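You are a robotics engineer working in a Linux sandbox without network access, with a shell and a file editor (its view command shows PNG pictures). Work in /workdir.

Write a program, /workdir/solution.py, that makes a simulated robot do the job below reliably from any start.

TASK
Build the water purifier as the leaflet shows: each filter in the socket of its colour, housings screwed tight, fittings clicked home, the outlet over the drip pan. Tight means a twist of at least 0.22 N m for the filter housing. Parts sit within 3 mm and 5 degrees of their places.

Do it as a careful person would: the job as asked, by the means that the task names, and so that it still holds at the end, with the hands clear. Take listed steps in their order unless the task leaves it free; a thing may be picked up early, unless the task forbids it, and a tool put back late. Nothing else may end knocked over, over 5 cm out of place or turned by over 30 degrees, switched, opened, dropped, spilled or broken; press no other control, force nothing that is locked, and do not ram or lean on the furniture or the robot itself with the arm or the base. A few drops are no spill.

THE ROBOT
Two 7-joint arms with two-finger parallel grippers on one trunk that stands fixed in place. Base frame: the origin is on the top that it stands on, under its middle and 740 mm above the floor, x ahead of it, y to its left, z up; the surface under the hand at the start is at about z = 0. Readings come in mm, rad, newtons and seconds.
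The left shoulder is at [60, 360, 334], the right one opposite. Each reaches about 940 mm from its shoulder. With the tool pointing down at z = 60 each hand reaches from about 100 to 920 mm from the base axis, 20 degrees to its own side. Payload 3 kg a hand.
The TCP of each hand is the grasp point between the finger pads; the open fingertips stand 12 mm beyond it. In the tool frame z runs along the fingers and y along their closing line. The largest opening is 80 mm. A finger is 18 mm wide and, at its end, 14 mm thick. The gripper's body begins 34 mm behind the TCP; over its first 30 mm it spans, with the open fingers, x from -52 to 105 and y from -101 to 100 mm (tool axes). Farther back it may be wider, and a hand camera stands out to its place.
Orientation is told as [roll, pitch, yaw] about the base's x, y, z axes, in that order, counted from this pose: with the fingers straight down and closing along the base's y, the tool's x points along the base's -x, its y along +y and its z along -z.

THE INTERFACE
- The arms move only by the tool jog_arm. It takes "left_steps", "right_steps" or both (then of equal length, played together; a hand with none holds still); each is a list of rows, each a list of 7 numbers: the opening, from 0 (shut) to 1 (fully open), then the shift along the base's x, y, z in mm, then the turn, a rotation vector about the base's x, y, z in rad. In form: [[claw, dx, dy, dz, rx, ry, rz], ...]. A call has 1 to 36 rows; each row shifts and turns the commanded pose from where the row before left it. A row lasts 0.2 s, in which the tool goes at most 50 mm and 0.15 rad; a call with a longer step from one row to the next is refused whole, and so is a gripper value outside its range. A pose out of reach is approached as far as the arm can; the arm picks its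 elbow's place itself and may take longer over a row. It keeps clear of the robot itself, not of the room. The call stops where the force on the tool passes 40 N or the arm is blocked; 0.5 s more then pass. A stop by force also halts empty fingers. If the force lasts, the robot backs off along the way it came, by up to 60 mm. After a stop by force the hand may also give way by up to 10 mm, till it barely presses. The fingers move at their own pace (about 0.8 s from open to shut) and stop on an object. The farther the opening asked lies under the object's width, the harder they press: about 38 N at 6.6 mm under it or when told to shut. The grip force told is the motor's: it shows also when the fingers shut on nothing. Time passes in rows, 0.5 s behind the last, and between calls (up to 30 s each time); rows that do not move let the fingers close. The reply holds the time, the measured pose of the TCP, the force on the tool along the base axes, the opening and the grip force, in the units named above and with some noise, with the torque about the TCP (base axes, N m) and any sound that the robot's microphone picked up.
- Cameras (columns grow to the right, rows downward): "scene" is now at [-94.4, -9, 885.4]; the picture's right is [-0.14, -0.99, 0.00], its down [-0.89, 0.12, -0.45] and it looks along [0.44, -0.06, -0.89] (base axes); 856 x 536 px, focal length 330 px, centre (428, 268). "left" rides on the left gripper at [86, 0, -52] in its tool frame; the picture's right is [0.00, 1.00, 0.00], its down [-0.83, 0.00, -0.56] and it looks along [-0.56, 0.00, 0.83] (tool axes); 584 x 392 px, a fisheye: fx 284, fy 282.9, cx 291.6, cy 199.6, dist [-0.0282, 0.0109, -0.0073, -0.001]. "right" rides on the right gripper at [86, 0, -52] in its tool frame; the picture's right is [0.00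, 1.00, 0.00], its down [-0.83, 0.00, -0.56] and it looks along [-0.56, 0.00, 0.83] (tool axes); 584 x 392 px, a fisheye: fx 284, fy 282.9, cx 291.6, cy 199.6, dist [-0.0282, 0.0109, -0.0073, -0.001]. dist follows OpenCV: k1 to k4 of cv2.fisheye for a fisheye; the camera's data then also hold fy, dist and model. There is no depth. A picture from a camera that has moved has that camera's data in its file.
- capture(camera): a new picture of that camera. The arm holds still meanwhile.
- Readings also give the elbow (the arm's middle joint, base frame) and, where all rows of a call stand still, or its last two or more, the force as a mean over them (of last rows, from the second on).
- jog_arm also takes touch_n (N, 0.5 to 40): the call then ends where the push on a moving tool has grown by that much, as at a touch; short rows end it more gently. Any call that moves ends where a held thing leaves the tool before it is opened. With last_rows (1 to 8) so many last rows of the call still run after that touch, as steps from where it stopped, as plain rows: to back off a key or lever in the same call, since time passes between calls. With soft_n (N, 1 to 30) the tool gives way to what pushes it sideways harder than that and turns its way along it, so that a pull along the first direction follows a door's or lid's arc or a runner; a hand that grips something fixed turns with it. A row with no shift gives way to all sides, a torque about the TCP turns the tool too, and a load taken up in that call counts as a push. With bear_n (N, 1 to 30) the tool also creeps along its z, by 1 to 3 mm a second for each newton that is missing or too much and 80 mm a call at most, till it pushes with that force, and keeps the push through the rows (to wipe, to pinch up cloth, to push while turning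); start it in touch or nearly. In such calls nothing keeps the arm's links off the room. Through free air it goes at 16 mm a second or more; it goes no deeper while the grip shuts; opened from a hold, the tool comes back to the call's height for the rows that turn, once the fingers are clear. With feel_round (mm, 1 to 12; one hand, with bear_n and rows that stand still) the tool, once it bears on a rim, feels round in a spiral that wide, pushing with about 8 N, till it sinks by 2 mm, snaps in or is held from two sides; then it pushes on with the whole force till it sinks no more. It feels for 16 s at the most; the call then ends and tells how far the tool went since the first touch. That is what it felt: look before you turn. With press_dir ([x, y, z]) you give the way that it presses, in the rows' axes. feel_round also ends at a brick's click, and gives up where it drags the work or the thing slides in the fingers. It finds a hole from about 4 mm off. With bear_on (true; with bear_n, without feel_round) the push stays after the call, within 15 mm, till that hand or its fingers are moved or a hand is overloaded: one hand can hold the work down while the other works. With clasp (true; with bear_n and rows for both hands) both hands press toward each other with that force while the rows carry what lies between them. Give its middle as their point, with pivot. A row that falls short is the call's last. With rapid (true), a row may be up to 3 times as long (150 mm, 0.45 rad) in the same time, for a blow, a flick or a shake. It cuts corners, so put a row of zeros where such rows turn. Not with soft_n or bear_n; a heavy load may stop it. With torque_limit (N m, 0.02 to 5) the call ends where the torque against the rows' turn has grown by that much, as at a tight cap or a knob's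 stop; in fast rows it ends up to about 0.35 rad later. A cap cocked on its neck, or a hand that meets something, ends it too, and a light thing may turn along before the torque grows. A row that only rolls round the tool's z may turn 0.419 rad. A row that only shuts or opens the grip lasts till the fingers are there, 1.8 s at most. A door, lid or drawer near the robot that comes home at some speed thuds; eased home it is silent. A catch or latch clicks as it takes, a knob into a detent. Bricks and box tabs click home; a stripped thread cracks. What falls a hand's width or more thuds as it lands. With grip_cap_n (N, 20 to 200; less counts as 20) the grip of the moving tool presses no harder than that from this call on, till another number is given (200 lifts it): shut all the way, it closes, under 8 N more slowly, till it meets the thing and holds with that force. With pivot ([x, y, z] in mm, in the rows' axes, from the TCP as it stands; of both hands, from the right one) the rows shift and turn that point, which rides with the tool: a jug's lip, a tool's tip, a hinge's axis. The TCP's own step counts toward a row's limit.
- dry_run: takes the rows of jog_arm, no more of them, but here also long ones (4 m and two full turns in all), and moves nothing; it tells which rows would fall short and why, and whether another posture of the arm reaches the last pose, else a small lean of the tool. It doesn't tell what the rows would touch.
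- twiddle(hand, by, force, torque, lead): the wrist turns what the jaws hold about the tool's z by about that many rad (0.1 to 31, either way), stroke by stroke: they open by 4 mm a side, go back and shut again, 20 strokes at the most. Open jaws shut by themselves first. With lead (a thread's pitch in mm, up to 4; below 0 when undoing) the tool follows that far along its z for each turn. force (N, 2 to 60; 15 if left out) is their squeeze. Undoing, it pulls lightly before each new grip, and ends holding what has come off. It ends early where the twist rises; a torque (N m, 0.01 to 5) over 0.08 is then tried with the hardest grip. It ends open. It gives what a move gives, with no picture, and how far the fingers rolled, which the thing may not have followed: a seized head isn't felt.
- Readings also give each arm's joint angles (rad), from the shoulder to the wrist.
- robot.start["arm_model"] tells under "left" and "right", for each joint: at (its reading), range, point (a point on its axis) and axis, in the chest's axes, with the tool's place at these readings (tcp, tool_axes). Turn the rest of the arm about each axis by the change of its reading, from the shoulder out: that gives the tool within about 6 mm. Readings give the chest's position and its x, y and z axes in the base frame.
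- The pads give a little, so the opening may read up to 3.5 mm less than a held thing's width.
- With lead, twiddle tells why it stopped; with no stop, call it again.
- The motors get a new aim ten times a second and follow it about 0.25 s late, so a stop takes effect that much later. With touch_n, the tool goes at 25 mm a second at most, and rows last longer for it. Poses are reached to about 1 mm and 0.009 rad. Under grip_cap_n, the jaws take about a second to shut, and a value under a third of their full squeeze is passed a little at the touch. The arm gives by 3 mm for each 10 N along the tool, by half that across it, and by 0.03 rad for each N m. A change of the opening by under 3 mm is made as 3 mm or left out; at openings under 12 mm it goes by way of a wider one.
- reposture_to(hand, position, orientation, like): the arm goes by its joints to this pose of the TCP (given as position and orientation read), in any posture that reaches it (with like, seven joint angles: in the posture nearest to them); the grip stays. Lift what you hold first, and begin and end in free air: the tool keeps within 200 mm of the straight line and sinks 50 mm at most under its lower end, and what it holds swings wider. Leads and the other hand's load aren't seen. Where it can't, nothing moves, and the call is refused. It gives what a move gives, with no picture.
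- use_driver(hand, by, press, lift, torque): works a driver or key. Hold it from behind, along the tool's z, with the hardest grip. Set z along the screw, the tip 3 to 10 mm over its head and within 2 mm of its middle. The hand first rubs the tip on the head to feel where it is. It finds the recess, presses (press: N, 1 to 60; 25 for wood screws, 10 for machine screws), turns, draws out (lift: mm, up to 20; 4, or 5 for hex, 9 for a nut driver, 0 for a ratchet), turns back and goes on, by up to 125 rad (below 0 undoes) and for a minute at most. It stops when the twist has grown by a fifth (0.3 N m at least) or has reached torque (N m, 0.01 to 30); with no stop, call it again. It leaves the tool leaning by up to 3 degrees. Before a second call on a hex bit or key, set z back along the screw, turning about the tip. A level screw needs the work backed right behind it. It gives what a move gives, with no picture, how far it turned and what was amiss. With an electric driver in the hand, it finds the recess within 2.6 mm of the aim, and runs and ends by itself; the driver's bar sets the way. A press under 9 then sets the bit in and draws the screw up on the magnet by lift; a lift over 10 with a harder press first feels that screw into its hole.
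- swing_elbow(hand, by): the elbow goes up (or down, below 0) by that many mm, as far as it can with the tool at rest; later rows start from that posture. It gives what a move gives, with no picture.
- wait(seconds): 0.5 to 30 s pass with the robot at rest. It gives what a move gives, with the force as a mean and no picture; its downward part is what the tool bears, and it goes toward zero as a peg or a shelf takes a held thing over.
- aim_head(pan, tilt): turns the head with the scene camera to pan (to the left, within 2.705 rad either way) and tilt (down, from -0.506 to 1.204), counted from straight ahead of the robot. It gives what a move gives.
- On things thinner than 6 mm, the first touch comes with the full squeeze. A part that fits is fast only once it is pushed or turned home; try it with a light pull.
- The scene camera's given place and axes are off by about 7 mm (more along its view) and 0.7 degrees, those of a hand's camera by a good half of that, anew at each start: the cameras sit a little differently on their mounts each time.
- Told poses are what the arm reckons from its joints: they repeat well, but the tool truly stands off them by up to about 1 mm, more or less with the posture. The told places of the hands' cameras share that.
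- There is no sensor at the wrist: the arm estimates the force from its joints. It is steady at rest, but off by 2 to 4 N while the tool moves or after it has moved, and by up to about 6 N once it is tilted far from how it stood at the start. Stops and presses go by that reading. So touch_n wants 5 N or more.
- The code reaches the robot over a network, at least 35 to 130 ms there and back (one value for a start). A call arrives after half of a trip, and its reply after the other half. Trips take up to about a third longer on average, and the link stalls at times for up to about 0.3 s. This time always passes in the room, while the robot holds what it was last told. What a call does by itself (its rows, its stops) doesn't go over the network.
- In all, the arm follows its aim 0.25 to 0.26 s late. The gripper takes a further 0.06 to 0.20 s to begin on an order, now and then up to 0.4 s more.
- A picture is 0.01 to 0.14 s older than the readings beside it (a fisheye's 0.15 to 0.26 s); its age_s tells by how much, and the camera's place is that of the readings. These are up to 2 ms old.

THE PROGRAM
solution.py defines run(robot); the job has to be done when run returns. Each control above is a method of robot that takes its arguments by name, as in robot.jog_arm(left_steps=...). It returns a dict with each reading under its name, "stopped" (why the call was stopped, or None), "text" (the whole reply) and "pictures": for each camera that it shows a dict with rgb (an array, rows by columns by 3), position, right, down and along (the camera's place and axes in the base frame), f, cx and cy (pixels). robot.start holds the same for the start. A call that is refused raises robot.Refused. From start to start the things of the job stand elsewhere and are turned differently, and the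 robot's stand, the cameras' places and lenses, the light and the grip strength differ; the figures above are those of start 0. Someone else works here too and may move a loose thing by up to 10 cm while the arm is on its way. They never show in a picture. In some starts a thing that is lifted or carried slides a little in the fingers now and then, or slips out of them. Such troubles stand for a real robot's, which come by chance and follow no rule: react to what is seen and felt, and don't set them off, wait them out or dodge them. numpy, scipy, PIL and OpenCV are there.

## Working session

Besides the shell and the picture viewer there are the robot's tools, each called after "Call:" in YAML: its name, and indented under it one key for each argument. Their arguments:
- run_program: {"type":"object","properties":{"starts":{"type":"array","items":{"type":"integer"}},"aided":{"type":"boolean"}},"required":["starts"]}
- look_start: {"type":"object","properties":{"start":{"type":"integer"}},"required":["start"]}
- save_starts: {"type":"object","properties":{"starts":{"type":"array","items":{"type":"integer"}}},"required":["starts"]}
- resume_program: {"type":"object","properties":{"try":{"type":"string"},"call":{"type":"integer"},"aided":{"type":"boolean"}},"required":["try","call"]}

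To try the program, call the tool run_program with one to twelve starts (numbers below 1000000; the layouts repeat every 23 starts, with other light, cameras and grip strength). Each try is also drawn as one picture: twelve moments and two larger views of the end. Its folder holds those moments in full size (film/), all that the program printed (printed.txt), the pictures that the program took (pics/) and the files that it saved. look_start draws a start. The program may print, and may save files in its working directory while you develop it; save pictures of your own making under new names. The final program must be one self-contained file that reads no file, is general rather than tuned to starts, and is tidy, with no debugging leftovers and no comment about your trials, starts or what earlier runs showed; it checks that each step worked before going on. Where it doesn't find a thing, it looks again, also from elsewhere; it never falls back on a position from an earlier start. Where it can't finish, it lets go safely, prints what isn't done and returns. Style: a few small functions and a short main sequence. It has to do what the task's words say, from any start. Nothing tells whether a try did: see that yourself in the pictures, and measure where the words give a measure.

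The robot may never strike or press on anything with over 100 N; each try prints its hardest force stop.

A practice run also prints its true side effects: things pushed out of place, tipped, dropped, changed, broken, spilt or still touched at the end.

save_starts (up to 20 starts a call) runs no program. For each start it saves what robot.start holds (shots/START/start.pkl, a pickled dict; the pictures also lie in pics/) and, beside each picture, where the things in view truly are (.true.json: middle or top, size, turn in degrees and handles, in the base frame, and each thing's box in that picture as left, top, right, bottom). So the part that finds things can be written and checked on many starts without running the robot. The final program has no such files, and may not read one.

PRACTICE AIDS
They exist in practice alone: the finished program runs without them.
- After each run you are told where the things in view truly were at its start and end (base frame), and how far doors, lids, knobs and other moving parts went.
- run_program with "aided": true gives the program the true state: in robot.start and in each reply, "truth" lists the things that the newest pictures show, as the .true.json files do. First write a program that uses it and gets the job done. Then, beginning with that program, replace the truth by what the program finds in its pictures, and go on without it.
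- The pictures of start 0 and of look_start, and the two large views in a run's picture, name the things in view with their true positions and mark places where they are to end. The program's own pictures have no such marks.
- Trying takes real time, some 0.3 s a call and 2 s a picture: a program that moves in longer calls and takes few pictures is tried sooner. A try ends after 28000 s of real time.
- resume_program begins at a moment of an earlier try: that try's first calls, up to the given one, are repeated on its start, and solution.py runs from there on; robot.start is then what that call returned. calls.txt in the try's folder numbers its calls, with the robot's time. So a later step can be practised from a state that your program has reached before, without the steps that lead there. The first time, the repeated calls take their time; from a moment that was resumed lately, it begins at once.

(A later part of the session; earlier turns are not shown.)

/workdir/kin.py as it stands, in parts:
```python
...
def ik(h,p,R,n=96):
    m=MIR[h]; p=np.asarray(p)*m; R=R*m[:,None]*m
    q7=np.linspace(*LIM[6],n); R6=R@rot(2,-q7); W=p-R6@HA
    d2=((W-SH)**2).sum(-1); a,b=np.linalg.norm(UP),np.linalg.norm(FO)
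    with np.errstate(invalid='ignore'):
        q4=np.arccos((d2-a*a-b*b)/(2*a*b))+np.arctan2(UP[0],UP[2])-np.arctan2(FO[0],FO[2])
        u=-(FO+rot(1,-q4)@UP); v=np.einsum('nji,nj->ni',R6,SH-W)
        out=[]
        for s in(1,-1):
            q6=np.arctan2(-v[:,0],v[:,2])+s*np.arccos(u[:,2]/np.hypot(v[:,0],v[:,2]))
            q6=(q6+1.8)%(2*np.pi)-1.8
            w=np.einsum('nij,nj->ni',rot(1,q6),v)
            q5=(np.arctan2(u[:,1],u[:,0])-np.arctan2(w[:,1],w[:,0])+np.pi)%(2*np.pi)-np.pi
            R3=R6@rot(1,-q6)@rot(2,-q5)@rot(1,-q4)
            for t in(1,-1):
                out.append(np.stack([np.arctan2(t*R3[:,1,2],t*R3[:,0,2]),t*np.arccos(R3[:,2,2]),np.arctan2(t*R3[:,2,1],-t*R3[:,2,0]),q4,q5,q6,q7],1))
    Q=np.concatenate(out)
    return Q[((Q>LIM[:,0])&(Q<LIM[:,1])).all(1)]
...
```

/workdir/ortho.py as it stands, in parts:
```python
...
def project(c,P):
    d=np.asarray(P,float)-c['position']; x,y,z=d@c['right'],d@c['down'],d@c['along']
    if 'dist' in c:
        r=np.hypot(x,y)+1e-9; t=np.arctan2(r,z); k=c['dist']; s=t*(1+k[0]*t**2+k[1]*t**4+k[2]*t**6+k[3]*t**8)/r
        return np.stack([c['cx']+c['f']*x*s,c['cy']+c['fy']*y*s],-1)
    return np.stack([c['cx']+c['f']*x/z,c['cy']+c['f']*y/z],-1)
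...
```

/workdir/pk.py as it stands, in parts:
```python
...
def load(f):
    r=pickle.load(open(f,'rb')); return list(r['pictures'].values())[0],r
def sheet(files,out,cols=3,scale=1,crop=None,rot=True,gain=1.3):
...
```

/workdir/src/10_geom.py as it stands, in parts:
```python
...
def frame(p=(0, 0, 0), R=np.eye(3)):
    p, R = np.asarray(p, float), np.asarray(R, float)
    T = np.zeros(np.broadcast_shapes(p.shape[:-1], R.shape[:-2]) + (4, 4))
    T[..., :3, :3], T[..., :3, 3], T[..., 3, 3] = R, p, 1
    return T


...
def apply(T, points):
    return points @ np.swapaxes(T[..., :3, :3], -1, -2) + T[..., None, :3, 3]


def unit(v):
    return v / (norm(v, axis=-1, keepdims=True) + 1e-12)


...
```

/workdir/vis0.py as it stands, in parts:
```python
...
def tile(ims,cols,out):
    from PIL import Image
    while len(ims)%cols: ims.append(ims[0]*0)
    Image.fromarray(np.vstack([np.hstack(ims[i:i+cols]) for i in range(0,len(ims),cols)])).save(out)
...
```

```bash
cd /workdir; cat vis0.py basem.py fitp.py pk.py mont.py ortho.py; cat shots/0/pics/000_scene.true.json | head -50; ls start0/pics
```

```text
exec(open('/workdir/src/00_head.py').read()); exec(open('/workdir/src/10_geom.py').read())
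class View:
    def __init__(self, picture, name):
        self.name, self.lens = name, picture
        self.rgb = picture['rgb'].astype(np.float32)
        axes = Rotation.from_matrix(np.array([picture[k] for k in ('right', 'down', 'along')]).T).as_matrix()
        self.told = frame(picture['position'], axes)
    def pixels(self, p):
        c = self.lens
        r = np.hypot(p[..., 0], p[..., 1]) + 1e-9
        t = np.arctan2(r, p[..., 2])
        bent = t * np.polyval([*c['dist'][::-1], 1], t * t) if 'dist' in c else np.tan(np.minimum(t, 1.5))
        return p[..., :2] * (bent / r)[..., None] * (c['f'], c.get('fy', c['f'])) + (c['cx'], c['cy'])
def sample(image, uv):
    uv = uv.astype(np.float32)
    return cv2.remap(image, uv, None, cv2.INTER_CUBIC, borderMode=cv2.BORDER_REPLICATE)
FM=np.zeros((392,584),np.uint8)
for poly in ([(60,392),(80,335),(148,270),(196,270),(200,320),(140,392)],[(524,392),(504,335),(436,270),(388,270),(384,320),(444,392)],[(0,330),(584,330),(584,392),(0,392)]): cv2.fillPoly(FM,[np.array(poly)],1)
yy,xx=np.mgrid[:392,:584]; FM[np.hypot(xx-292,yy-200)>285]=1
def contour(view, shape, T, mask=True):
    e = np.vstack([s.edges for s in shape]); eye = inv(T)[:3, 3]
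    sight = unit(eye - e[:, :3]); f1 = (e[:, 6:9] * sight).sum(1) > 0; f2 = (e[:, 9:12] * sight).sum(1) > 0
    idx = np.flatnonzero((f1 != f2) | (f1 & f2 & (e[:, 12] > 0)))
    ray = e[idx, None, :3] + sight[idx, None] * np.geomspace(.8, 120, 40)[:, None]
    idx = idx[distance(shape, np.eye(4), ray).min(1) > -.25]
    uv = view.pixels(apply(T, e[idx, :3])); h,w=view.rgb.shape[:2]
    ok=(uv>4).all(1)&(uv<(w-5,h-5)).all(1); idx=idx[ok]; uv=uv[ok]
    if mask and view.name!='scene': idx=idx[FM[uv[:,1].astype(int),uv[:,0].astype(int)]==0]
    return idx
def measure(view, uv, n, sigma):
    s = np.arange(-np.ceil(3*sigma+1), np.ceil(3*sigma+1)+.1, .25)
    t = n[:, ::-1] * (1, -1)
    prof = sum(sample(view.rgb, (uv + k * t)[:, None] + s[:, None] * n[:, None]) for k in (-.8, 0, .8)) / 3
    g = norm(prof[:, 4:] - prof[:, :-4], axis=-1); s = s[2:-2]
    score = g * np.exp(-.5 * (s / sigma) ** 2)
    peak = np.zeros_like(g, bool); peak[:, 1:-1] = (g[:, 1:-1] >= g[:, :-2]) & (g[:, 1:-1] > g[:, 2:])
    k = (score * peak).argmax(1); i = np.arange(len(k))
    w = np.clip(g - .6 * g[i, k][:, None], 0, None) * (np.abs(s - s[k][:, None]) <= 1.01)
    return (w * s).sum(1) / (w.sum(1) + 1e-9), g[i, k] * peak[i, k]
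def devfit(terms, build, x0, sig, sched=(6,4,3,2,2,1.5,1.5,1,1,1), verbose=False):
    """build(x)-> list of (shape,T cam<-shape) per term(view)"""
    x0=np.array(x0,float); x=x0.copy(); sig=np.array(sig,float); free=np.flatnonzero(sig>0)
    for sg in sched:
        B=build(x); Bs=[]
        for k in free:
            y=x.copy(); y[k]+=1e-4; Bs.append(build(y))
        J=[];r=[];W=[]
        for i,v in enumerate(terms):
            shape,T=B[i]; idx=contour(v,shape,T,getattr(v,'mask',True))
            if not len(idx): continue
            e=np.vstack([s.edges for s in shape]); N=len(e); e=e[idx]
            uv=v.pixels(apply(T,e[:,:3])); tv=v.pixels(apply(T,e[:,:3]+e[:,3:6]))-uv; t=unit(tv); n=t[:,::-1]*(1,-1)
            d,g=measure(v,uv,n,sg)
            Ji=[]
            for b in Bs:
                e2=np.vstack([s.edges for s in b[i][0]])
                Ji.append(((v.pixels(apply(b[i][1],e2[idx,:3]))-uv)*n).sum(1)/1e-4 if len(e2)==N else np.zeros(len(idx)))
            J.append(np.array(Ji).T); r.append(d); W.append(np.clip((g-6)/25,0,1)*np.minimum(1,norm(tv,axis=1)))
        J=np.vstack(J); r=np.concatenate(r); W=np.concatenate(W); dx=np.zeros(len(free))
        for it in range(8):
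            w=W/(1+((r-J@dx)/(.35*sg))**2)**2
            H=(J.T*w)@J+np.diag(1/sig[free]**2)
            dx=np.linalg.solve(H,(J.T*w)@r-(x-x0)[free]/sig[free]**2)
        x[free]+=dx
        if verbose: print(sg,len(r),'rms %.2f'%np.sqrt((w*(r-J@dx)**2).sum()/w.sum()),'in %.2f'%(w.sum()/W.sum()))
    sd=np.zeros(len(x)); sd[free]=np.sqrt(np.diag(inv(H)))
    return x,sd
def overlay(view,shape,T,s=4,pad=12,size=None,gain=1.3,mask=True):
    e=np.vstack([q.edges for q in shape])[contour(view,shape,T,mask)]
    uv=view.pixels(apply(T,e[:,:3])); lo=np.maximum(uv.min(0)-pad,0).astype(int); hi=(uv.max(0)+pad).astype(int)
    im=np.clip(view.rgb[lo[1]:hi[1],lo[0]:hi[0]]*gain,0,255).astype(np.uint8)
    if size: s=min(size[0]/im.shape[1],size[1]/im.shape[0])
    im=cv2.resize(im,None,fx=s,fy=s,interpolation=cv2.INTER_CUBIC)
    for p in (uv-lo+.5)*s-.5: cv2.circle(im,(int(p[0]*16),int(p[1]*16)),14,(255,0,255),-1,cv2.LINE_AA,4)
    im=im[::-1,::-1]
    if size:
        o=np.zeros((size[1]+1,size[0]+1,3),np.uint8); o[:im.shape[0],:im.shape[1]]=im; return o
    return im
def tile(ims,cols,out):
    from PIL import Image
    while len(ims)%cols: ims.append(ims[0]*0)
    Image.fromarray(np.vstack([np.hstack(ims[i:i+cols]) for i in range(0,len(ims),cols)])).save(out)
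def lv(f):
    import pickle
    r=pickle.load(open(f,'rb')); n=list(r['pictures'])[0]; return View(r['pictures'][n],n)
from vis0 import *
import glob
fs=glob.glob('runs/005_start0/base*')+glob.glob('runs/005_start0/sock*')+glob.glob('runs/005_start0/tray_0*')+glob.glob('runs/004_start0/base*')+['runs/007_start0/tray_2_1.0.pkl']
V=[lv(f) for f in fs]
P=dict(L=190,W=100,H=36,ch=2,sx=90,sy=52,ro=23.5,ri=19,sh=62,px=20,py=-8,pr=4.5,ph=47,gx=-140,tx=-60,ox=45,fy=-58,fh=47,cx=125,cy=-61,tl=36.5,tw=28.5,tt=2.5,th=42,gap=13,ih=51)
def base(p):
    S=[box((-p['L'],-p['W'],0),(p['L'],p['W'],p['H']-p['ch']),step=6)]
    S[0].edges=S[0].edges[np.abs(S[0].edges[:,5])<.5]
    H=p['H']
    for k in(-1.5,-.5,.5,1.5):
        S.append(lathe([(p['ro'],H),(p['ro'],p['sh'])],shift(k*p['sx'],p['sy']),p['ri'],step=2.3))
        S.append(lathe([(p['pr'],H),(p['pr'],p['ih'])],shift(k*p['sx'],p['sy']),step=2.9))
    for k in(-1,0,1):
        for s in(-1,1): S.append(lathe([(p['pr'],H),(p['pr'],p['ph'])],shift(k*p['sx']+s*p['px'],p['py']),step=2.9))
    for k in('gx','tx','ox'): S.append(lathe([(p['pr'],H),(p['pr'],p['fh'])],shift(p[k],p['fy']),step=2.9))
    for a in(0,np.pi):
        T=shift(p['cx'],p['cy'])@turn(2,a)
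        S.append(box((p['tl'],-p['tw']-p['tt'],H),(p['tl']+p['tt'],p['tw']+p['tt'],p['th']),T,step=3.3))
        S.append(box((p['gap'],p['tw'],H),(p['tl'],p['tw']+p['tt'],p['th']),T,step=3.3))
        S.append(box((-p['tl'],p['tw'],H),(-p['gap'],p['tw']+p['tt'],p['th']),T,step=3.3))
    return S
from vis0 import *
import glob,sys
np.set_printoptions(precision=2,suppress=True,linewidth=200)
MT={'right':nudge([-2.6,3,-1.8,.005,-.002,.008]),'left':nudge([.6,1.2,6.35,0,.001,-.001])}
def fitshape(fs,make,P,T0,psig,fixed=(),first=(8,6,5,4,3,2),vs=.5,size=(420,330)):
    V=[lv(f) for f in fs]; keys=list(P); n=len(V); cache={}
    def build(x):
        k=tuple(x[6+2*n:])
        if k not in cache: cache[k]=make(**dict(zip(keys,k)))
        T=shift(*T0[:3,3])@nudge(x[:6])@frame(R=T0[:3,:3])
        return [(cache[k],shift(*x[6+2*i:8+2*i])@inv(v.told@MT[v.name])@T) for i,v in enumerate(V)]
    x=np.r_[np.zeros(6+2*n),list(P.values())]; sg=np.r_[psig,np.zeros(2*n+len(P))]
    x,_=devfit(V,build,x,sg,first)
    sg[6:6+2*n]=vs*.2; sg[6+2*n:]=[0 if k in fixed else 1.5 for k in keys]
    x,_=devfit(V,build,x,sg,(3,2,2,1.5,1.5)); x,sd=devfit(V,build,x,sg,(1.5,1,1,1))
    print(np.round(x[:6+2*n],3),{k:round(float(a),2) for k,a in zip(keys,x[6+2*n:])})
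    B=build(x); print('pose',(shift(*T0[:3,3])@nudge(x[:6])@frame(R=T0[:3,:3]))[:3].round(3).tolist())
    return [overlay(v,*b,size=size) for v,b in zip(V,B)]
def jumper(r0,h0,r1,h1,r2,h2,rt,ht,px,ri):
    return [lathe([(r0,0),(r0,h0),(r1,h0+.3),(r1,h1),(r2,h2)],shift(s*px),ri*0,step=1.73) for s in(-1,1)]+[rod((-11,0,ht),(11,0,ht),rt)]
def lying(x,y,z,a,t=np.pi/2): return shift(x,y,z)@turn(2,a)@turn(0,-t)   # up axis points to heading a+90deg
d='runs/005_start0/'
if __name__=='__main__':
    from ortho import ortho,load,Image
    a=[ortho(load(d+'jump_0.5_0.85.pkl')[0],[372,-655,10],[1,0,0],[0,1,0],(-60,60),(-60,60),4),ortho(load(d+'jump_-0.5_0.85.pkl')[0],[372,-655,10],[1,0,0],[0,1,0],(-60,60),(-60,60),4),ortho(load(d+'spout_-1.5_0.85.pkl')[0],[372,356,10],[1,0,0],[0,1,0],(-120,120),(-120,120),2)]
    Image.fromarray(np.hstack(a)).save('v/a.png')
def spout(rf,hf,rb,hb,hc,rt,H,A,b,b2,tip):
    S=[lathe([(rf-1,0),(rf,1),(rf,hf-1),(rf-1,hf)],step=2.07),lathe([(rb,hf),(rb,hb),(rb-3,hc)],step=2.07)]
    pts=[(0,hc),(0,H-b),(.293*b,H-.293*b),(b,H),(A-b2,H),(A-.293*b2,H-.293*b2),(A,H-b2),(A,tip)]
    return S+[rod((p[0],0,p[1]),(q[0],0,q[1]),rt) for p,q in zip(pts,pts[1:])]
def housing(rt,h0,rc,c,H): return [lathe([(rt,0),(rt,h0)],step=2.07),lathe([(rc,h0),(rc,H-c),(rc-c,H)],step=2.07)]
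def filt(rf,hf,r,c,H): return [lathe([(rf,0),(rf,hf)],step=2.07),lathe([(r,hf),(r,H-c),(r-c,H)],step=2.07)]
def knob(r,c,H): return [lathe([(r,0),(r,H-c),(r-c,H)],step=2.07)]
def pan(a,b,H,t,f): return [box((-a,-b,0),(a,b,f))]+[box((-a,b-t,0),(a,b,H),turn(2,k)) for k in(0,np.pi)]+[box((a-t,-b,0),(a,b,H),turn(2,k)) for k in(0,np.pi)]
def grid(a,b,H,t,bt,bh,pitch): return [box((-a,b-t,0),(a,b,H),turn(2,k),step=2.07) for k in(0,np.pi)]+[box((k*pitch-bt,-b+t,H-bh),(k*pitch+bt,b-t,H),step=2.07) for k in np.arange(-3.5,4)]
import pickle,glob,os,numpy as np
from PIL import Image, ImageDraw
def load(f):
    r=pickle.load(open(f,'rb')); return list(r['pictures'].values())[0],r
def sheet(files,out,cols=3,scale=1,crop=None,rot=True,gain=1.3):
    ims=[]
    for f in files:
        a=np.clip(load(f)[0]['rgb']*gain,0,255).astype(np.uint8)
        im=Image.fromarray(a)
        if crop: im=im.crop(crop)
        if rot: im=im.rotate(180)
        im=im.resize((int(im.width*scale),int(im.height*scale)),Image.BICUBIC)
        ImageDraw.Draw(im).text((3,3),os.path.basename(f),fill='yellow'); ims.append(im)
    w,h=ims[0].size
    W=Image.new('RGB',(w*cols,h*((len(ims)+cols-1)//cols)))
    for k,im in enumerate(ims): W.paste(im,((k%cols)*w,(k//cols)*h))
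    W.save(out)
import sys
from PIL import Image, ImageDraw
def mont(files,out,cols=3,scale=1.0,rot=False,crop=None):
    ims=[]
    for f in files:
        im=Image.open(f).convert('RGB')
        if crop: im=im.crop(crop)
        if rot: im=im.rotate(180)
        im=im.resize((int(im.width*scale),int(im.height*scale)),Image.LANCZOS)
        ImageDraw.Draw(im).text((3,3),f.split('/')[-1],fill='yellow')
        ims.append(im)
    w=max(i.width for i in ims);h=max(i.height for i in ims)
    W=Image.new('RGB',(w*min(cols,len(ims)),h*((len(ims)+cols-1)//cols)))
    for k,im in enumerate(ims): W.paste(im,((k%cols)*w,(k//cols)*h))
    W.save(out)
if __name__=='__main__':
    import argparse
    a=argparse.ArgumentParser(); a.add_argument('f',nargs='+'); a.add_argument('-c',type=int,default=3); a.add_argument('-s',type=float,default=1); a.add_argument('-r',action='store_true'); a.add_argument('-o',default='v/a.png'); a.add_argument('-b',type=int,nargs=4)
    a=a.parse_args(); mont(a.f,a.o,a.c,a.s,a.r,a.b)
import numpy as np, cv2
from pk import *
def project(c,P):
    d=np.asarray(P,float)-c['position']; x,y,z=d@c['right'],d@c['down'],d@c['along']
    if 'dist' in c:
        r=np.hypot(x,y)+1e-9; t=np.arctan2(r,z); k=c['dist']; s=t*(1+k[0]*t**2+k[1]*t**4+k[2]*t**6+k[3]*t**8)/r
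        return np.stack([c['cx']+c['f']*x*s,c['cy']+c['fy']*y*s],-1)
    return np.stack([c['cx']+c['f']*x/z,c['cy']+c['f']*y/z],-1)
def ortho(c,O,U,V,ur,vr,s=3,tick=20,gain=1.3):
    u=np.arange(ur[0],ur[1],1/s); v=np.arange(vr[1],vr[0],-1/s)
    P=np.array(O)+u[None,:,None]*np.array(U)+v[:,None,None]*np.array(V)
    uv=project(c,P).astype(np.float32)
    im=np.clip(cv2.remap(c['rgb'],uv[...,0],uv[...,1],cv2.INTER_CUBIC)*gain,0,255).astype(np.uint8)
    o=im.copy()
    for a in range(int(np.ceil(ur[0]/tick))*tick,ur[1],tick):
        X=int((a-ur[0])*s); cv2.line(o,(X,0),(X,9999),(255,0,0),1); cv2.putText(im,str(a),(X+1,10),0,.35,(255,255,0))
    for a in range(int(np.ceil(vr[0]/tick))*tick,vr[1],tick):
        Y=int((vr[1]-a)*s); cv2.line(o,(0,Y),(9999,Y),(255,0,0),1); cv2.putText(im,str(a),(0,Y-1),0,.35,(255,255,0))
    return cv2.addWeighted(im,.75,o,.25,0)
{"time_s": 0.0, "things": [{"name": "purifier base", "centre": [335.0, -150.0, 31.0], "size": [380.0, 200.0, 62.0], "yaw": -90.0, "tilt": 0, "foot_top_z": [0.0, 62.0], "box": [387, 225, 526, 304]}, {"name": "gasket", "centre": [222.0, 152.0, 4.0], "size": [57.0, 57.0, 8.0], "yaw": 126.0, "tilt": 0, "foot_top_z": [0.0, 8.0], "box": [343, 305, 364, 325]}, {"name": "sediment filter", "centre": [475.0, -150.0, 48.0], "size": [36.0, 36.0, 96.0], "yaw": -61.0, "tilt": 0, "foot_top_z": [0.0, 96.0], "box": [440, 205, 454, 232]}, {"name": "gasket", "centre": [162.0, -126.0, 4.0], "size": [57.0, 57.0, 8.0], "yaw": -73.0, "tilt": 0, "foot_top_z": [0.0, 8.0], "box": [445, 312, 466, 333]}, {"name": "carbon filter", "centre": [407.0, 145.0, 48.0], "size": [36.0, 36.0, 96.0], "yaw": -2.0, "tilt": 0, "foot_top_z": [0.0, 96.0], "box": [341, 236, 360, 262]}, {"name": "gasket", "centre": [123.0, -27.0, 4.0], "size": [57.0, 57.0, 8.0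], "yaw": 76.0, "tilt": 0, "foot_top_z": [0.0, 8.0], "box": [411, 330, 433, 352]}, {"name": "membrane filter", "centre": [368.0, 82.0, 48.0], "size": [36.0, 36.0, 96.0], "yaw": -120.0, "tilt": 0, "foot_top_z": [0.0, 96.0], "box": [364, 245, 382, 271]}, {"name": "gasket", "centre": [143.0, -585.0, 4.0], "size": [57.0, 57.0, 8.0], "yaw": 117.0, "tilt": 0, "foot_top_z": [0.0, 8.0]}, {"name": "mineral filter", "centre": [503.0, -351.0, 48.0], "size": [36.0, 36.0, 96.0], "yaw": 84.0, "tilt": 0, "foot_top_z": [0.0, 96.0], "box": [500, 190, 518, 218]}, {"name": "drip pan", "centre": [412.0, -464.0, 9.0], "size": [71.0, 55.0, 18.0], "yaw": 74.0, "tilt": 0, "foot_top_z": [0.0, 18.0], "box": [536, 222, 561, 241]}, {"name": "drip grid", "centre": [491.0, 84.0, 10.0], "size": [62.0, 46.0, 20.0], "yaw": -29.0, "tilt": 0, "foot_top_z": [0.0, 20.0], "box": [360, 218, 383, 242]}, {"name": "filter housing", "centre": [458.0, 217.0, 29.0], "size": [58.0, 58.0, 101.0], "yaw": -17.0, "tilt": 89, "foot_top_z": [-1.0, 58.0], "box": [313, 222, 341, 260]}, {"name": "filter housing", "centre": [535.0, -479.0, 29.0], "size": [58.0, 58.0, 101.0], "yaw": 6.0, "tilt": 89, "foot_top_z": [-1.0, 58.0], "box": [529, 178, 558, 213]}, {"name": "filter housing", "centre": [589.0, 202.0, 29.0], "size": [58.0, 58.0, 101.0], "yaw": -70.0, "tilt": 89, "foot_top_z": [-1.0, 58.0], "box": [314, 192, 351, 219]}, {"name": "filter housing", "centre": [293.0, -397.0, 29.0], "size": [58.0, 58.0, 101.0], "yaw": -3.0, "tilt": 89, "foot_top_z": [-1.0, 58.0], "box": [527, 245, 554, 284]}, {"name": "pressure gauge", "centre": [176.0, -374.0, 13.0], "size": [40.0, 40.0, 26.0], "yaw": -160.0, "tilt": 0, "foot_top_z": [0.0, 26.0]}]}000_left.json
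000_left.png
000_right.json
000_right.png
000_scene.json
000_scene.png
```

View /workdir/start0/pics/000_scene.png

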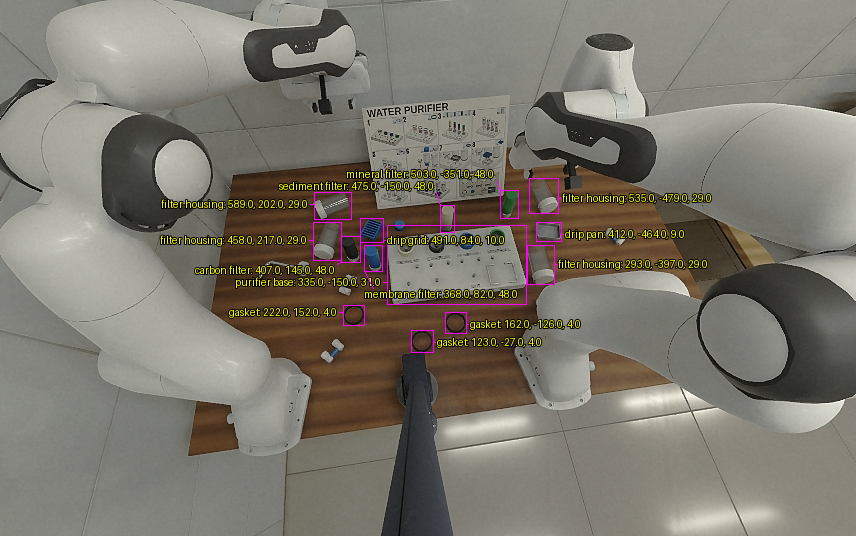

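```bash
cd /workdir; ls runs; ls runs/004_start0 runs/005_start0 runs/007_start0 runs/008_start0 runs/009_start0 runs/010_start0 | tr '\n' ' '; ls v | tr '\n' ' '; ls runs/00[1-3]* | tr '\n' ' '
```

```text
002_start1
004_start0
005_start0
006_start0
007_start0
008_start0
009_start0
010_start0
011_start0
011_start23
011_start46
runs/004_start0: base0.pkl base1.pkl base2.pkl calls.txt film film.png leaf_-150_140.pkl leaf_-150_230.pkl leaf_-150_50.pkl leaf_-250_140.pkl leaf_-250_230.pkl leaf_-250_50.pkl leaf_-50_140.pkl leaf_-50_230.pkl leaf_-50_50.pkl pics printed.txt solution.py  runs/005_start0: base_-0.7_1.1.pkl base_-1.5_1.1.pkl base_0.7_1.1.pkl base_0_1.1.pkl base_1.5_1.1.pkl calls.txt film film.png gask_-0.5_0.85.pkl gask_-1.5_0.85.pkl gauge_0_1.4.pkl gauge_1.5_1.4.pkl grid_-1_1.0.pkl grid_0_1.0.pkl grid_1_1.0.pkl hous_-1_0.85.pkl hous_0_0.85.pkl hous_1_0.85.pkl jump_-0.5_0.85.pkl jump_-1.5_0.85.pkl jump_0.5_0.85.pkl jump_1.5_0.85.pkl jumpl_-0.5_1.0.pkl jumpl_-1.5_1.0.pkl jumpl_0.5_1.0.pkl jumpl_1.5_1.0.pkl knob_-1_1.0.pkl knob_0_1.0.pkl leaf_-150_130.pkl leaf_-150_215.pkl leaf_-260_130.pkl leaf_-260_215.pkl leaf_-40_130.pkl leaf_-40_215.pkl pan_-1_0.85.pkl pan_0_0.85.pkl pan_1_0.85.pkl pics printed.txt sock_-1_0.9.pkl sock_0_0.9.pkl sock_1_0.9.pkl solution.py spout_-0.5_0.85.pkl spout_-1.5_0.85.pkl spout_0.5_0.85.pkl spout_1.5_0.85.pkl tray_-1_0.9.pkl tray_0_0.9.pkl tray_1_0.9.pkl  runs/007_start0: base_l.pkl calls.txt film film.png g_a.pkl g_b.pkl g_c.pkl g_d.pkl g_e.pkl g_side.pkl pics post_a.pkl post_b.pkl printed.txt room_-0.9.pkl room_0.9.pkl room_0.pkl room_1.57.pkl shut.pkl solution.py spout_1.5_0.85.pkl tray_2_1.0.pkl  runs/008_start0: c_left_10_a.pkl c_left_10_b.pkl c_left_10_c.pkl c_left_11_a.pkl c_left_11_b.pkl c_left_11_c.pkl c_left_12_a.pkl c_left_12_b.pkl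 c_left_12_c.pkl c_left_13_a.pkl c_left_13_b.pkl c_left_13_c.pkl c_left_14_a.pkl c_left_14_b.pkl c_left_14_c.pkl c_left_15_a.pkl c_left_15_b.pkl c_left_15_c.pkl c_left_8_a.pkl c_left_8_b.pkl c_left_8_c.pkl c_left_9_a.pkl c_left_9_b.pkl c_left_9_c.pkl c_right_0_a.pkl c_right_0_b.pkl c_right_0_c.pkl c_right_1_a.pkl c_right_1_b.pkl c_right_1_c.pkl c_right_2_a.pkl c_right_2_b.pkl c_right_2_c.pkl c_right_3_a.pkl c_right_3_b.pkl c_right_3_c.pkl c_right_4_a.pkl c_right_4_b.pkl c_right_4_c.pkl c_right_5_a.pkl c_right_5_b.pkl c_right_5_c.pkl c_right_6_a.pkl c_right_6_b.pkl c_right_6_c.pkl c_right_7_a.pkl c_right_7_b.pkl c_right_7_c.pkl calls.txt film film.png pics printed.txt solution.py  runs/009_start0: calls.txt film film.png ga0.pkl ga1.pkl ga2.pkl ga3.pkl ga4.pkl gb0.pkl gb1.pkl gb2.pkl gb3.pkl gb4.pkl gc0.pkl gc1.pkl gc2.pkl gc3.pkl gc4.pkl pics printed.txt solution.py  runs/010_start0: calls.txt f1.pkl f2.pkl f3.pkl film film.png ga1.pkl ga2.pkl ga3.pkl ga4.pkl gb1.pkl gb2.pkl gb3.pkl gb4.pkl h1.pkl h2.pkl h3.pkl h4.pkl h5.pkl pics printed.txt solution.py a.png b.png c.png m0.png m1.png m2.png m3.png pics 
```

```bash
cd /workdir; python -c "
from pk import *
d='runs/005_start0/'
sheet([d+f'leaf_{y}_{z}.pkl' for z in (215,130) for y in (-40,-150,-260)],'v/a.png',3,1.0,crop=(60,0,524,300))
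sheet([d+f for f in ['base_0_1.1.pkl','gauge_0_1.4.pkl','spout_-1.5_0.85.pkl','jump_0.5_0.85.pkl','grid_0_1.0.pkl','hous_0_0.85.pkl']],'v/b.png',3,1.0,crop=(60,0,524,330))
"
```

```text
(no output)
```

View /workdir/v/a.png

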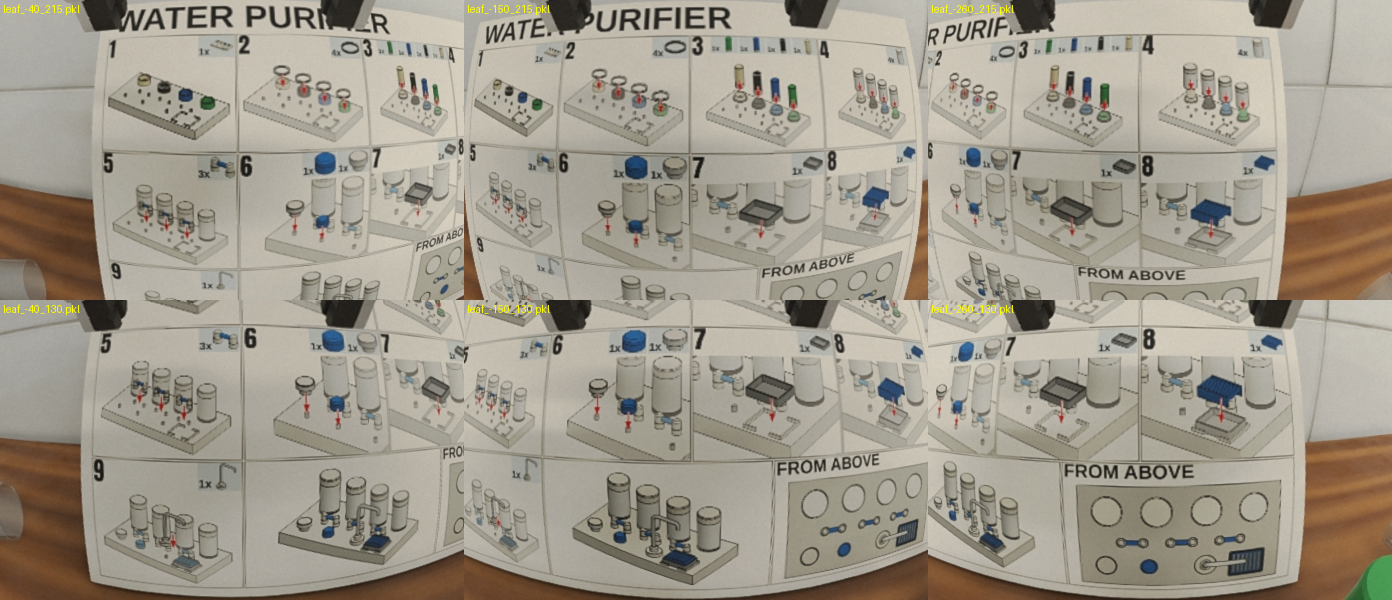

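View /workdir/v/b.png

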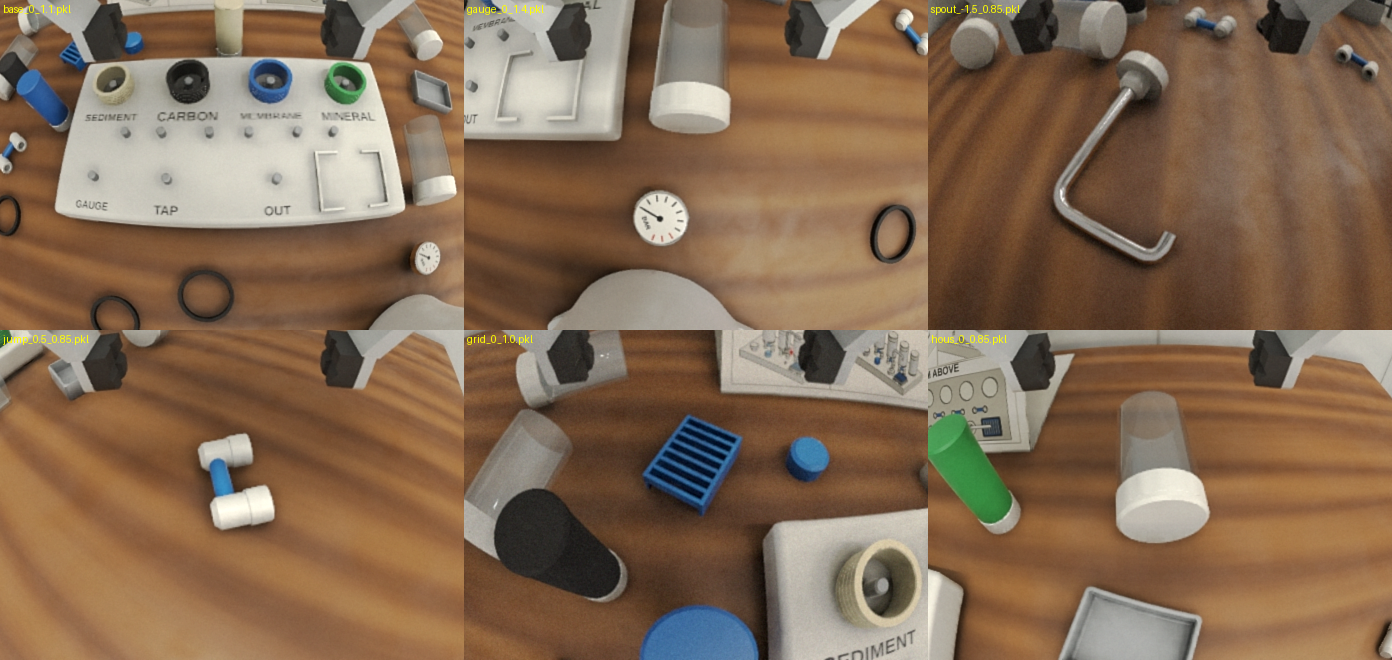

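```bash
cd /workdir; cat > src/20_arm.py <<'EOF'


# ---------------------------------------------------------------- the arms' build

LIMITS = np.array([[-2.862, -1.727, -2.862, .105, -2.862, -.575, -3.647],
                   [2.862, 1.727, 2.862, 3.036, 2.862, 3.124, 2.076]])
SHOULDER, UPPER_ARM, FOREARM, HAND = np.array([(60, -360, 334), (82.5, 0, 316), (-82.5, 0, 384), (-88, 0, 207)])
MIRROR = {'right': np.eye(4), 'left': np.diag([1., -1, 1, 1])}
DOWN = np.diag([-1., 1, -1, 1])
EASY = np.array([0, 0, 0, 2., 0, 1.1, 0])
PARKED = np.array([0, -.9, 0, 2.1, 0, 1.3, 0])
LINK_BALLS = [np.array(balls, float) for balls in (
    [(0, 0, -160, 66), (0, 0, -90, 66), (0, 62, 0, 68), (0, -62, 0, 68)],
    [(0, 0, 70, 68), (0, 0, 150, 64)],
    [(0, 0, 215, 62), (45, 0, 275, 66), (82.5, 52, 316, 62), (82.5, -52, 316, 62)],
    [(-50, 0, 50, 66), (-82.5, 0, 105, 60)],
    [(0, 0, -230, 58), (0, 35, -175, 50), (0, 75, -125, 38), (0, 88, -70, 40), (0, 80, 0, 54), (0, 30, 0, 54)],
    [(0, 0, 0, 52), (-45, 0, 0, 52), (-88, 0, -38, 48), (-88, 0, 20, 48), (-88, 0, 70, 48)])]


def link_frames(side, q):
    """The frames of the six links and of the tool, for one posture or a stack of them."""
    R = list(itertools.accumulate((rot(2 - i % 2, q[..., i]) for i in range(7)), np.matmul))
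    elbow = SHOULDER + R[2] @ UPPER_ARM
    wrist = elbow + R[3] @ FOREARM
    origins = [SHOULDER, SHOULDER, SHOULDER, elbow, wrist, wrist, wrist + R[5] @ HAND]
    frames = [MIRROR[side] @ frame(p, axes) for p, axes in zip(origins, R)]
    return frames[:6], frames[6] @ MIRROR[side]


def postures(side, tools, steps=48):
    """All postures for a stack of tool poses, found by stepping the last joint, and the pose that each is for."""
    tools = MIRROR[side] @ tools @ MIRROR[side]
    index = np.repeat(np.arange(len(tools)), steps)
    q7 = np.tile(np.linspace(*LIMITS[:, 6], steps), len(tools))
    R6 = tools[index, :3, :3] @ rot(2, -q7)
    v = np.einsum('nji,nj->ni', R6, SHOULDER - tools[index, :3, 3]) + HAND
    a, b = norm(UPPER_ARM), norm(FOREARM)
    with np.errstate(invalid='ignore'):
        q4 = np.arccos(((v ** 2).sum(1) - a * a - b * b) / (2 * a * b))
        q4 += np.arctan2(UPPER_ARM[0], UPPER_ARM[2]) - np.arctan2(FOREARM[0], FOREARM[2])
        u = -FOREARM - rot(1, -q4) @ UPPER_ARM
        spread = np.arccos(u[:, 2] / np.hypot(v[:, 0], v[:, 2]))
    found = []
    for bend in (spread, -spread):
        q6 = (np.arctan2(-v[:, 0], v[:, 2]) + bend + 1.8) % (2 * np.pi) - 1.8
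        k = np.flatnonzero((q6 > LIMITS[0, 5]) & (q6 < LIMITS[1, 5]))
        w = np.einsum('nij,nj->ni', rot(1, q6[k]), v[k])
        q5 = np.angle(u[k, 0] * (w[:, 0] - 1j * w[:, 1]))
        R = R6[k] @ rot(1, -q6[k]) @ rot(2, -q5) @ rot(1, -q4[k])
        for s in (1, -1):
            q1, q3 = np.arctan2(s * R[:, 1, 2], s * R[:, 0, 2]), np.arctan2(s * R[:, 2, 1], -s * R[:, 2, 0])
            found.append(np.c_[q1, s * np.arccos(R[:, 2, 2].clip(-1, 1)), q3, q4[k], q5, q6[k], q7[k], index[k]])
    found = np.vstack(found)
    found = found[leeway(found[:, :7]) > .03]
    return found[:, :7], found[:, 7].astype(int)


def leeway(q):
    return np.minimum(q - LIMITS[0], LIMITS[1] - q).min(-1)


def strain(q):
    """How awkward postures are: far from the easy one, near a joint's end or nearly stretched out."""
    return ((q - EASY) ** 2 @ [.1, .1, .25, .05, .15, .1, .05] + 30 * np.maximum(0, .35 - leeway(q)) ** 2
            + 20 * np.maximum(0, .9 - q[..., 3]) ** 2)


def hand_balls(opening):
    """Balls (x, y, z, radius) that fill the hand, in the tool frame."""
    grid, y = itertools.product, opening / 2
    fingers = [(x, side * (y + out), z, r) for side in (-1, 1) for xs, outs, z, r in (
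        ((-7, 7), (2, 12), 10, 2), ((0,), (7,), 0, 9), ((0,), (10,), -14, 12), ((0,), (13,), -28, 13))
        for x, out in grid(xs, outs)]
    body = [*grid((-10, 10), np.linspace(-91, 91, 13), [-44], [10]), *grid([0], np.linspace(-80, 80, 7), [-62], [23]),
            *grid([0], np.linspace(-76, 76, 5), [-86], [28]), (0, 0, -122, 46), *grid([0], (-62, 62), [-128], [30])]
    plug = [*grid([-48], (-13, 13), (-49, -77), [4]), (-36, 0, -63, 18)]
    camera = [(x, s, z, 3) for (x, z), s in grid(((102, -62), (92, -49), (78, -59), (88, -73)), (-10, 10))]
    return np.array(fingers + body + plug + camera + [(90, 0, -61, 14), (64, 0, -74, 12), (42, 0, -80, 12)], float)


def carry(T, balls):
    centres = apply(T, balls[:, :3])
    return np.concatenate([centres, np.broadcast_to(balls[:, 3:], centres.shape[:-1] + (1,))], -1)


def arm_balls(side, q, in_hand):
    """The balls of the links, from the shoulder out, and of the hand with its load."""
    links, tool = link_frames(side, q)
    return [carry(T, balls) for T, balls in zip(links, LINK_BALLS)] + [carry(tool, in_hand)]


def ball_gap(a, b):
    a, b = a[..., None, :], b[..., None, :, :]
    return (norm(a[..., :3] - b[..., :3], axis=-1) - a[..., 3] - b[..., 3]).min((-1, -2))
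EOF
cat > dev.py <<'EOF'
import glob
for _f in sorted(glob.glob('/workdir/src/*.py')): exec(compile(open(_f).read(),_f,'exec'))
import pickle
from PIL import Image
np.set_printoptions(precision=2,suppress=True,linewidth=200)
EOF
cat > t1.py <<'EOF'
from dev import *
from ortho import project
ims=[]
import time
for s in (0,1,2,3):
    st=pickle.load(open(f'shots/{s}/start.pkl','rb')); c=st['pictures']['scene']; im=cv2.resize(c['rgb'],None,fx=1,fy=1).copy()
    for h in MIRROR:
        q=np.array(st[h+'_joint angles'])
        for B in arm_balls(h,q,hand_balls(80)):
            for b in B:
                uv=project(c,b[:3]); z=(b[:3]-c['position'])@c['along']
                d=unit(b[:3]-c['position']); e1=unit(np.cross(d,[0,0,1.])); e2=np.cross(d,e1); a=np.linspace(0,6.3,40)[:,None]
                P=project(c,b[:3]+b[3]*(np.cos(a)*e1+np.sin(a)*e2))
                cv2.polylines(im,[P.astype(np.int32)],0,(255,0,0),1)
        T=link_frames(h,q)[1]; t=time.time(); Q,i=postures(h,T[None]); print(len(Q),time.time()-t,np.abs(link_frames(h,Q)[1]-T).max(),T[:3,3]-st[h+'_position'])
    ims.append(im)
Image.fromarray(np.vstack([np.hstack(ims[:2]),np.hstack(ims[2:])])).save('v/a.png')
print(len(hand_balls(80)), link_frames('right',PARKED)[1])
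EOF
python t1.py
```

```text
31 0.0008504390716552734 2.2737367544323206e-13 [0.08 0.25 0.17]
20 0.0005717277526855469 3.410605131648481e-13 [-0.16 -0.35  0.07]
24 0.0006268024444580078 4.547473508864641e-13 [0.09 0.46 0.39]
30 0.0006303787231445312 2.2737367544323206e-13 [-0.16  0.43 -0.34]
28 0.000659942626953125 7.958078640513122e-13 [-0.11  0.27 -0.34]
24 0.0005872249603271484 4.547473508864641e-13 [-0.45  0.11  0.49]
21 0.0006210803985595703 3.410605131648481e-13 [-0.25  0.38 -0.73]
18 0.0006229877471923828 6.252776074688882e-13 [0.46 0.14 0.34]
71 [[  -0.8     0.      0.6   386.14]
 [   0.      1.      0.   -360.  ]
 [  -0.6     0.     -0.8   697.92]
 [   0.      0.      0.      1.  ]]
```

View /workdir/v/a.png

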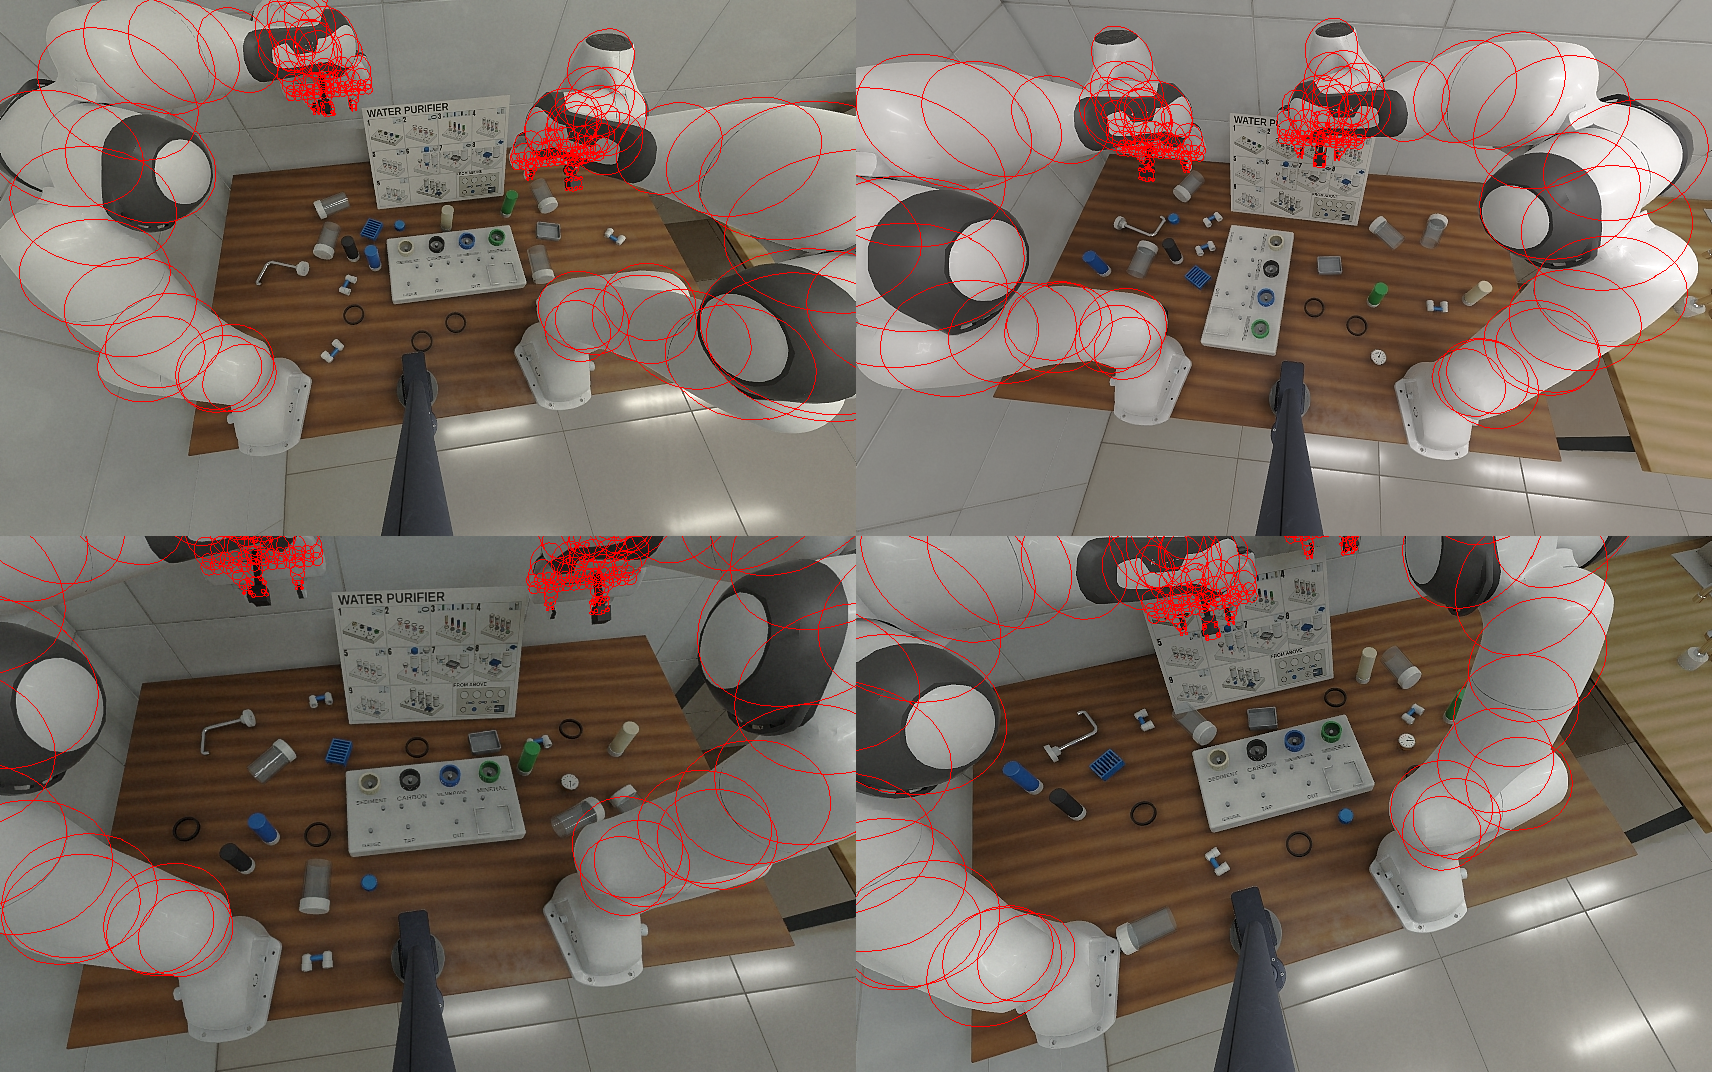

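```bash
cd /workdir; cat > t2.py <<'EOF'
from dev import *
from ortho import project
import json
def at(c,P):
    uv=project(c,P).round().astype(int).reshape(-1,2); h,w=c['rgb'].shape[:2]
    uv=uv[(uv>=0).all(1)&(uv<(w,h)).all(1)]
    return np.median(c['rgb'][uv[:,1],uv[:,0]],0).astype(int) if len(uv) else None
for s in range(0,26,2):
    st=pickle.load(open(f'shots/{s}/start.pkl','rb')); out=[]
    for n in ('scene','left','right'):
        c=st['pictures'][n]; a=c['rgb'].reshape(-1,3).astype(float); w=(a[:,0]>1.25*a[:,1])&(a[:,1]>1.15*a[:,2])&(a[:,0]>30)
        out.append(np.median(a[w],0).astype(int) if w.sum()>500 else None)
        if n!='scene': out.append(np.median(c['rgb'][335:350,100:130].reshape(-1,3),0).astype(int))
    c=st['pictures']['scene']; th=json.load(open(f'shots/{s}/pics/000_scene.true.json'))['things']; o={}
    for t in th:
        p=np.array(t['centre'])
        if 'base' in t['name']: o['base']=at(c,p+np.random.uniform(-60,60,(50,3))*(1,1,0))
        elif t['name'].endswith('filter'): o[t['name'][:3]]=at(c,p+np.array([[0,0,z] for z in range(0,45,5)]))
    print(s,*out,' '.join(f'{k}{v}' for k,v in o.items()))
EOF
python t2.py
```

```text
0 [87 60 38] [76 51 32] [81 82 77] [96 66 42] [118 118 113] base[141 142 134] sed[124 122 101] car[31 30 28] mem[ 34  68 111] min[36 83 40]
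2 [72 50 32] [65 42 27] [117 118 116] [96 63 41] [131 128 123] base[115 117 114] sed[137 133 114] car[33 34 33] mem[ 29  67 111] min[ 42 100  53]
4 [87 61 39] [87 59 39] [119 120 117] [92 61 39] [105 102  94] base[139 140 133] sed[117 113  97] car[26 26 24] mem[21 53 95] min[34 85 39]
6 [95 62 39] [73 48 30] [123 122 117] [80 55 34] [113 115 111] base[153 146 137] sed[145 134 115] car[35 31 30] mem[ 32  67 112] min[40 99 48]
8 [92 62 39] [76 51 32] [122 122 117] [90 60 39] [126 124 120] base[147 144 135] sed[102  76  49] car[33 32 30] mem[ 30  63 108] min[64 73 42]
10 [101  71  48] [76 52 34] [122 126 124] [103  73  49] [109 111 108] base[160 159 155] sed[108  99  76] car[74 51 36] mem[196 193 193] min[65 81 49]
12 [86 57 34] [76 49 28] [107 104  92] [94 62 38] [122 120 114] base[148 143 132] sed[158 146 118] car[26 24 21] mem[ 27  60 101] min[ 48 100  51]
14 [88 59 37] [78 52 33] [100 100  97] [90 61 39] [122 121 117] base[143 140 131] sed[153 143 119] car[38 35 33] mem[ 33  73 113] min[40 84 38]
16 [91 62 39] [72 49 31] [118 118 115] [91 62 40] [96 94 91] base[143 139 131] sed[153 143 118] car[34 32 30] mem[ 45  84 120] min[ 56 101  54]
18 [111  73  45] [93 62 40] [128 126 122] [106  73  46] [134 130 124] base[181 167 151] sed[145 131 110] car[43 38 34] mem[48 61 94] min[34 73 29]
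20 [86 58 39] [65 43 27] [86 84 82] [76 51 33] [107 105 103] base[138 138 134] sed[126 122 102] car[36 36 36] mem[ 24  53 101] min[ 55 116  67]
22 [102  70  46] [70 44 27] [101  99  94] [119  76  47] [143 134 123] base[166 162 158] sed[179 168 146] car[151 148 147] mem[ 30  62 110] min[ 60 100  49]
24 [82 55 35] [68 45 29] [84 85 80] [82 59 39] [129 136 136] base[138 137 129] sed[102  93  68] car[37 35 33] mem[28 60 99] min[26 64 25]
```

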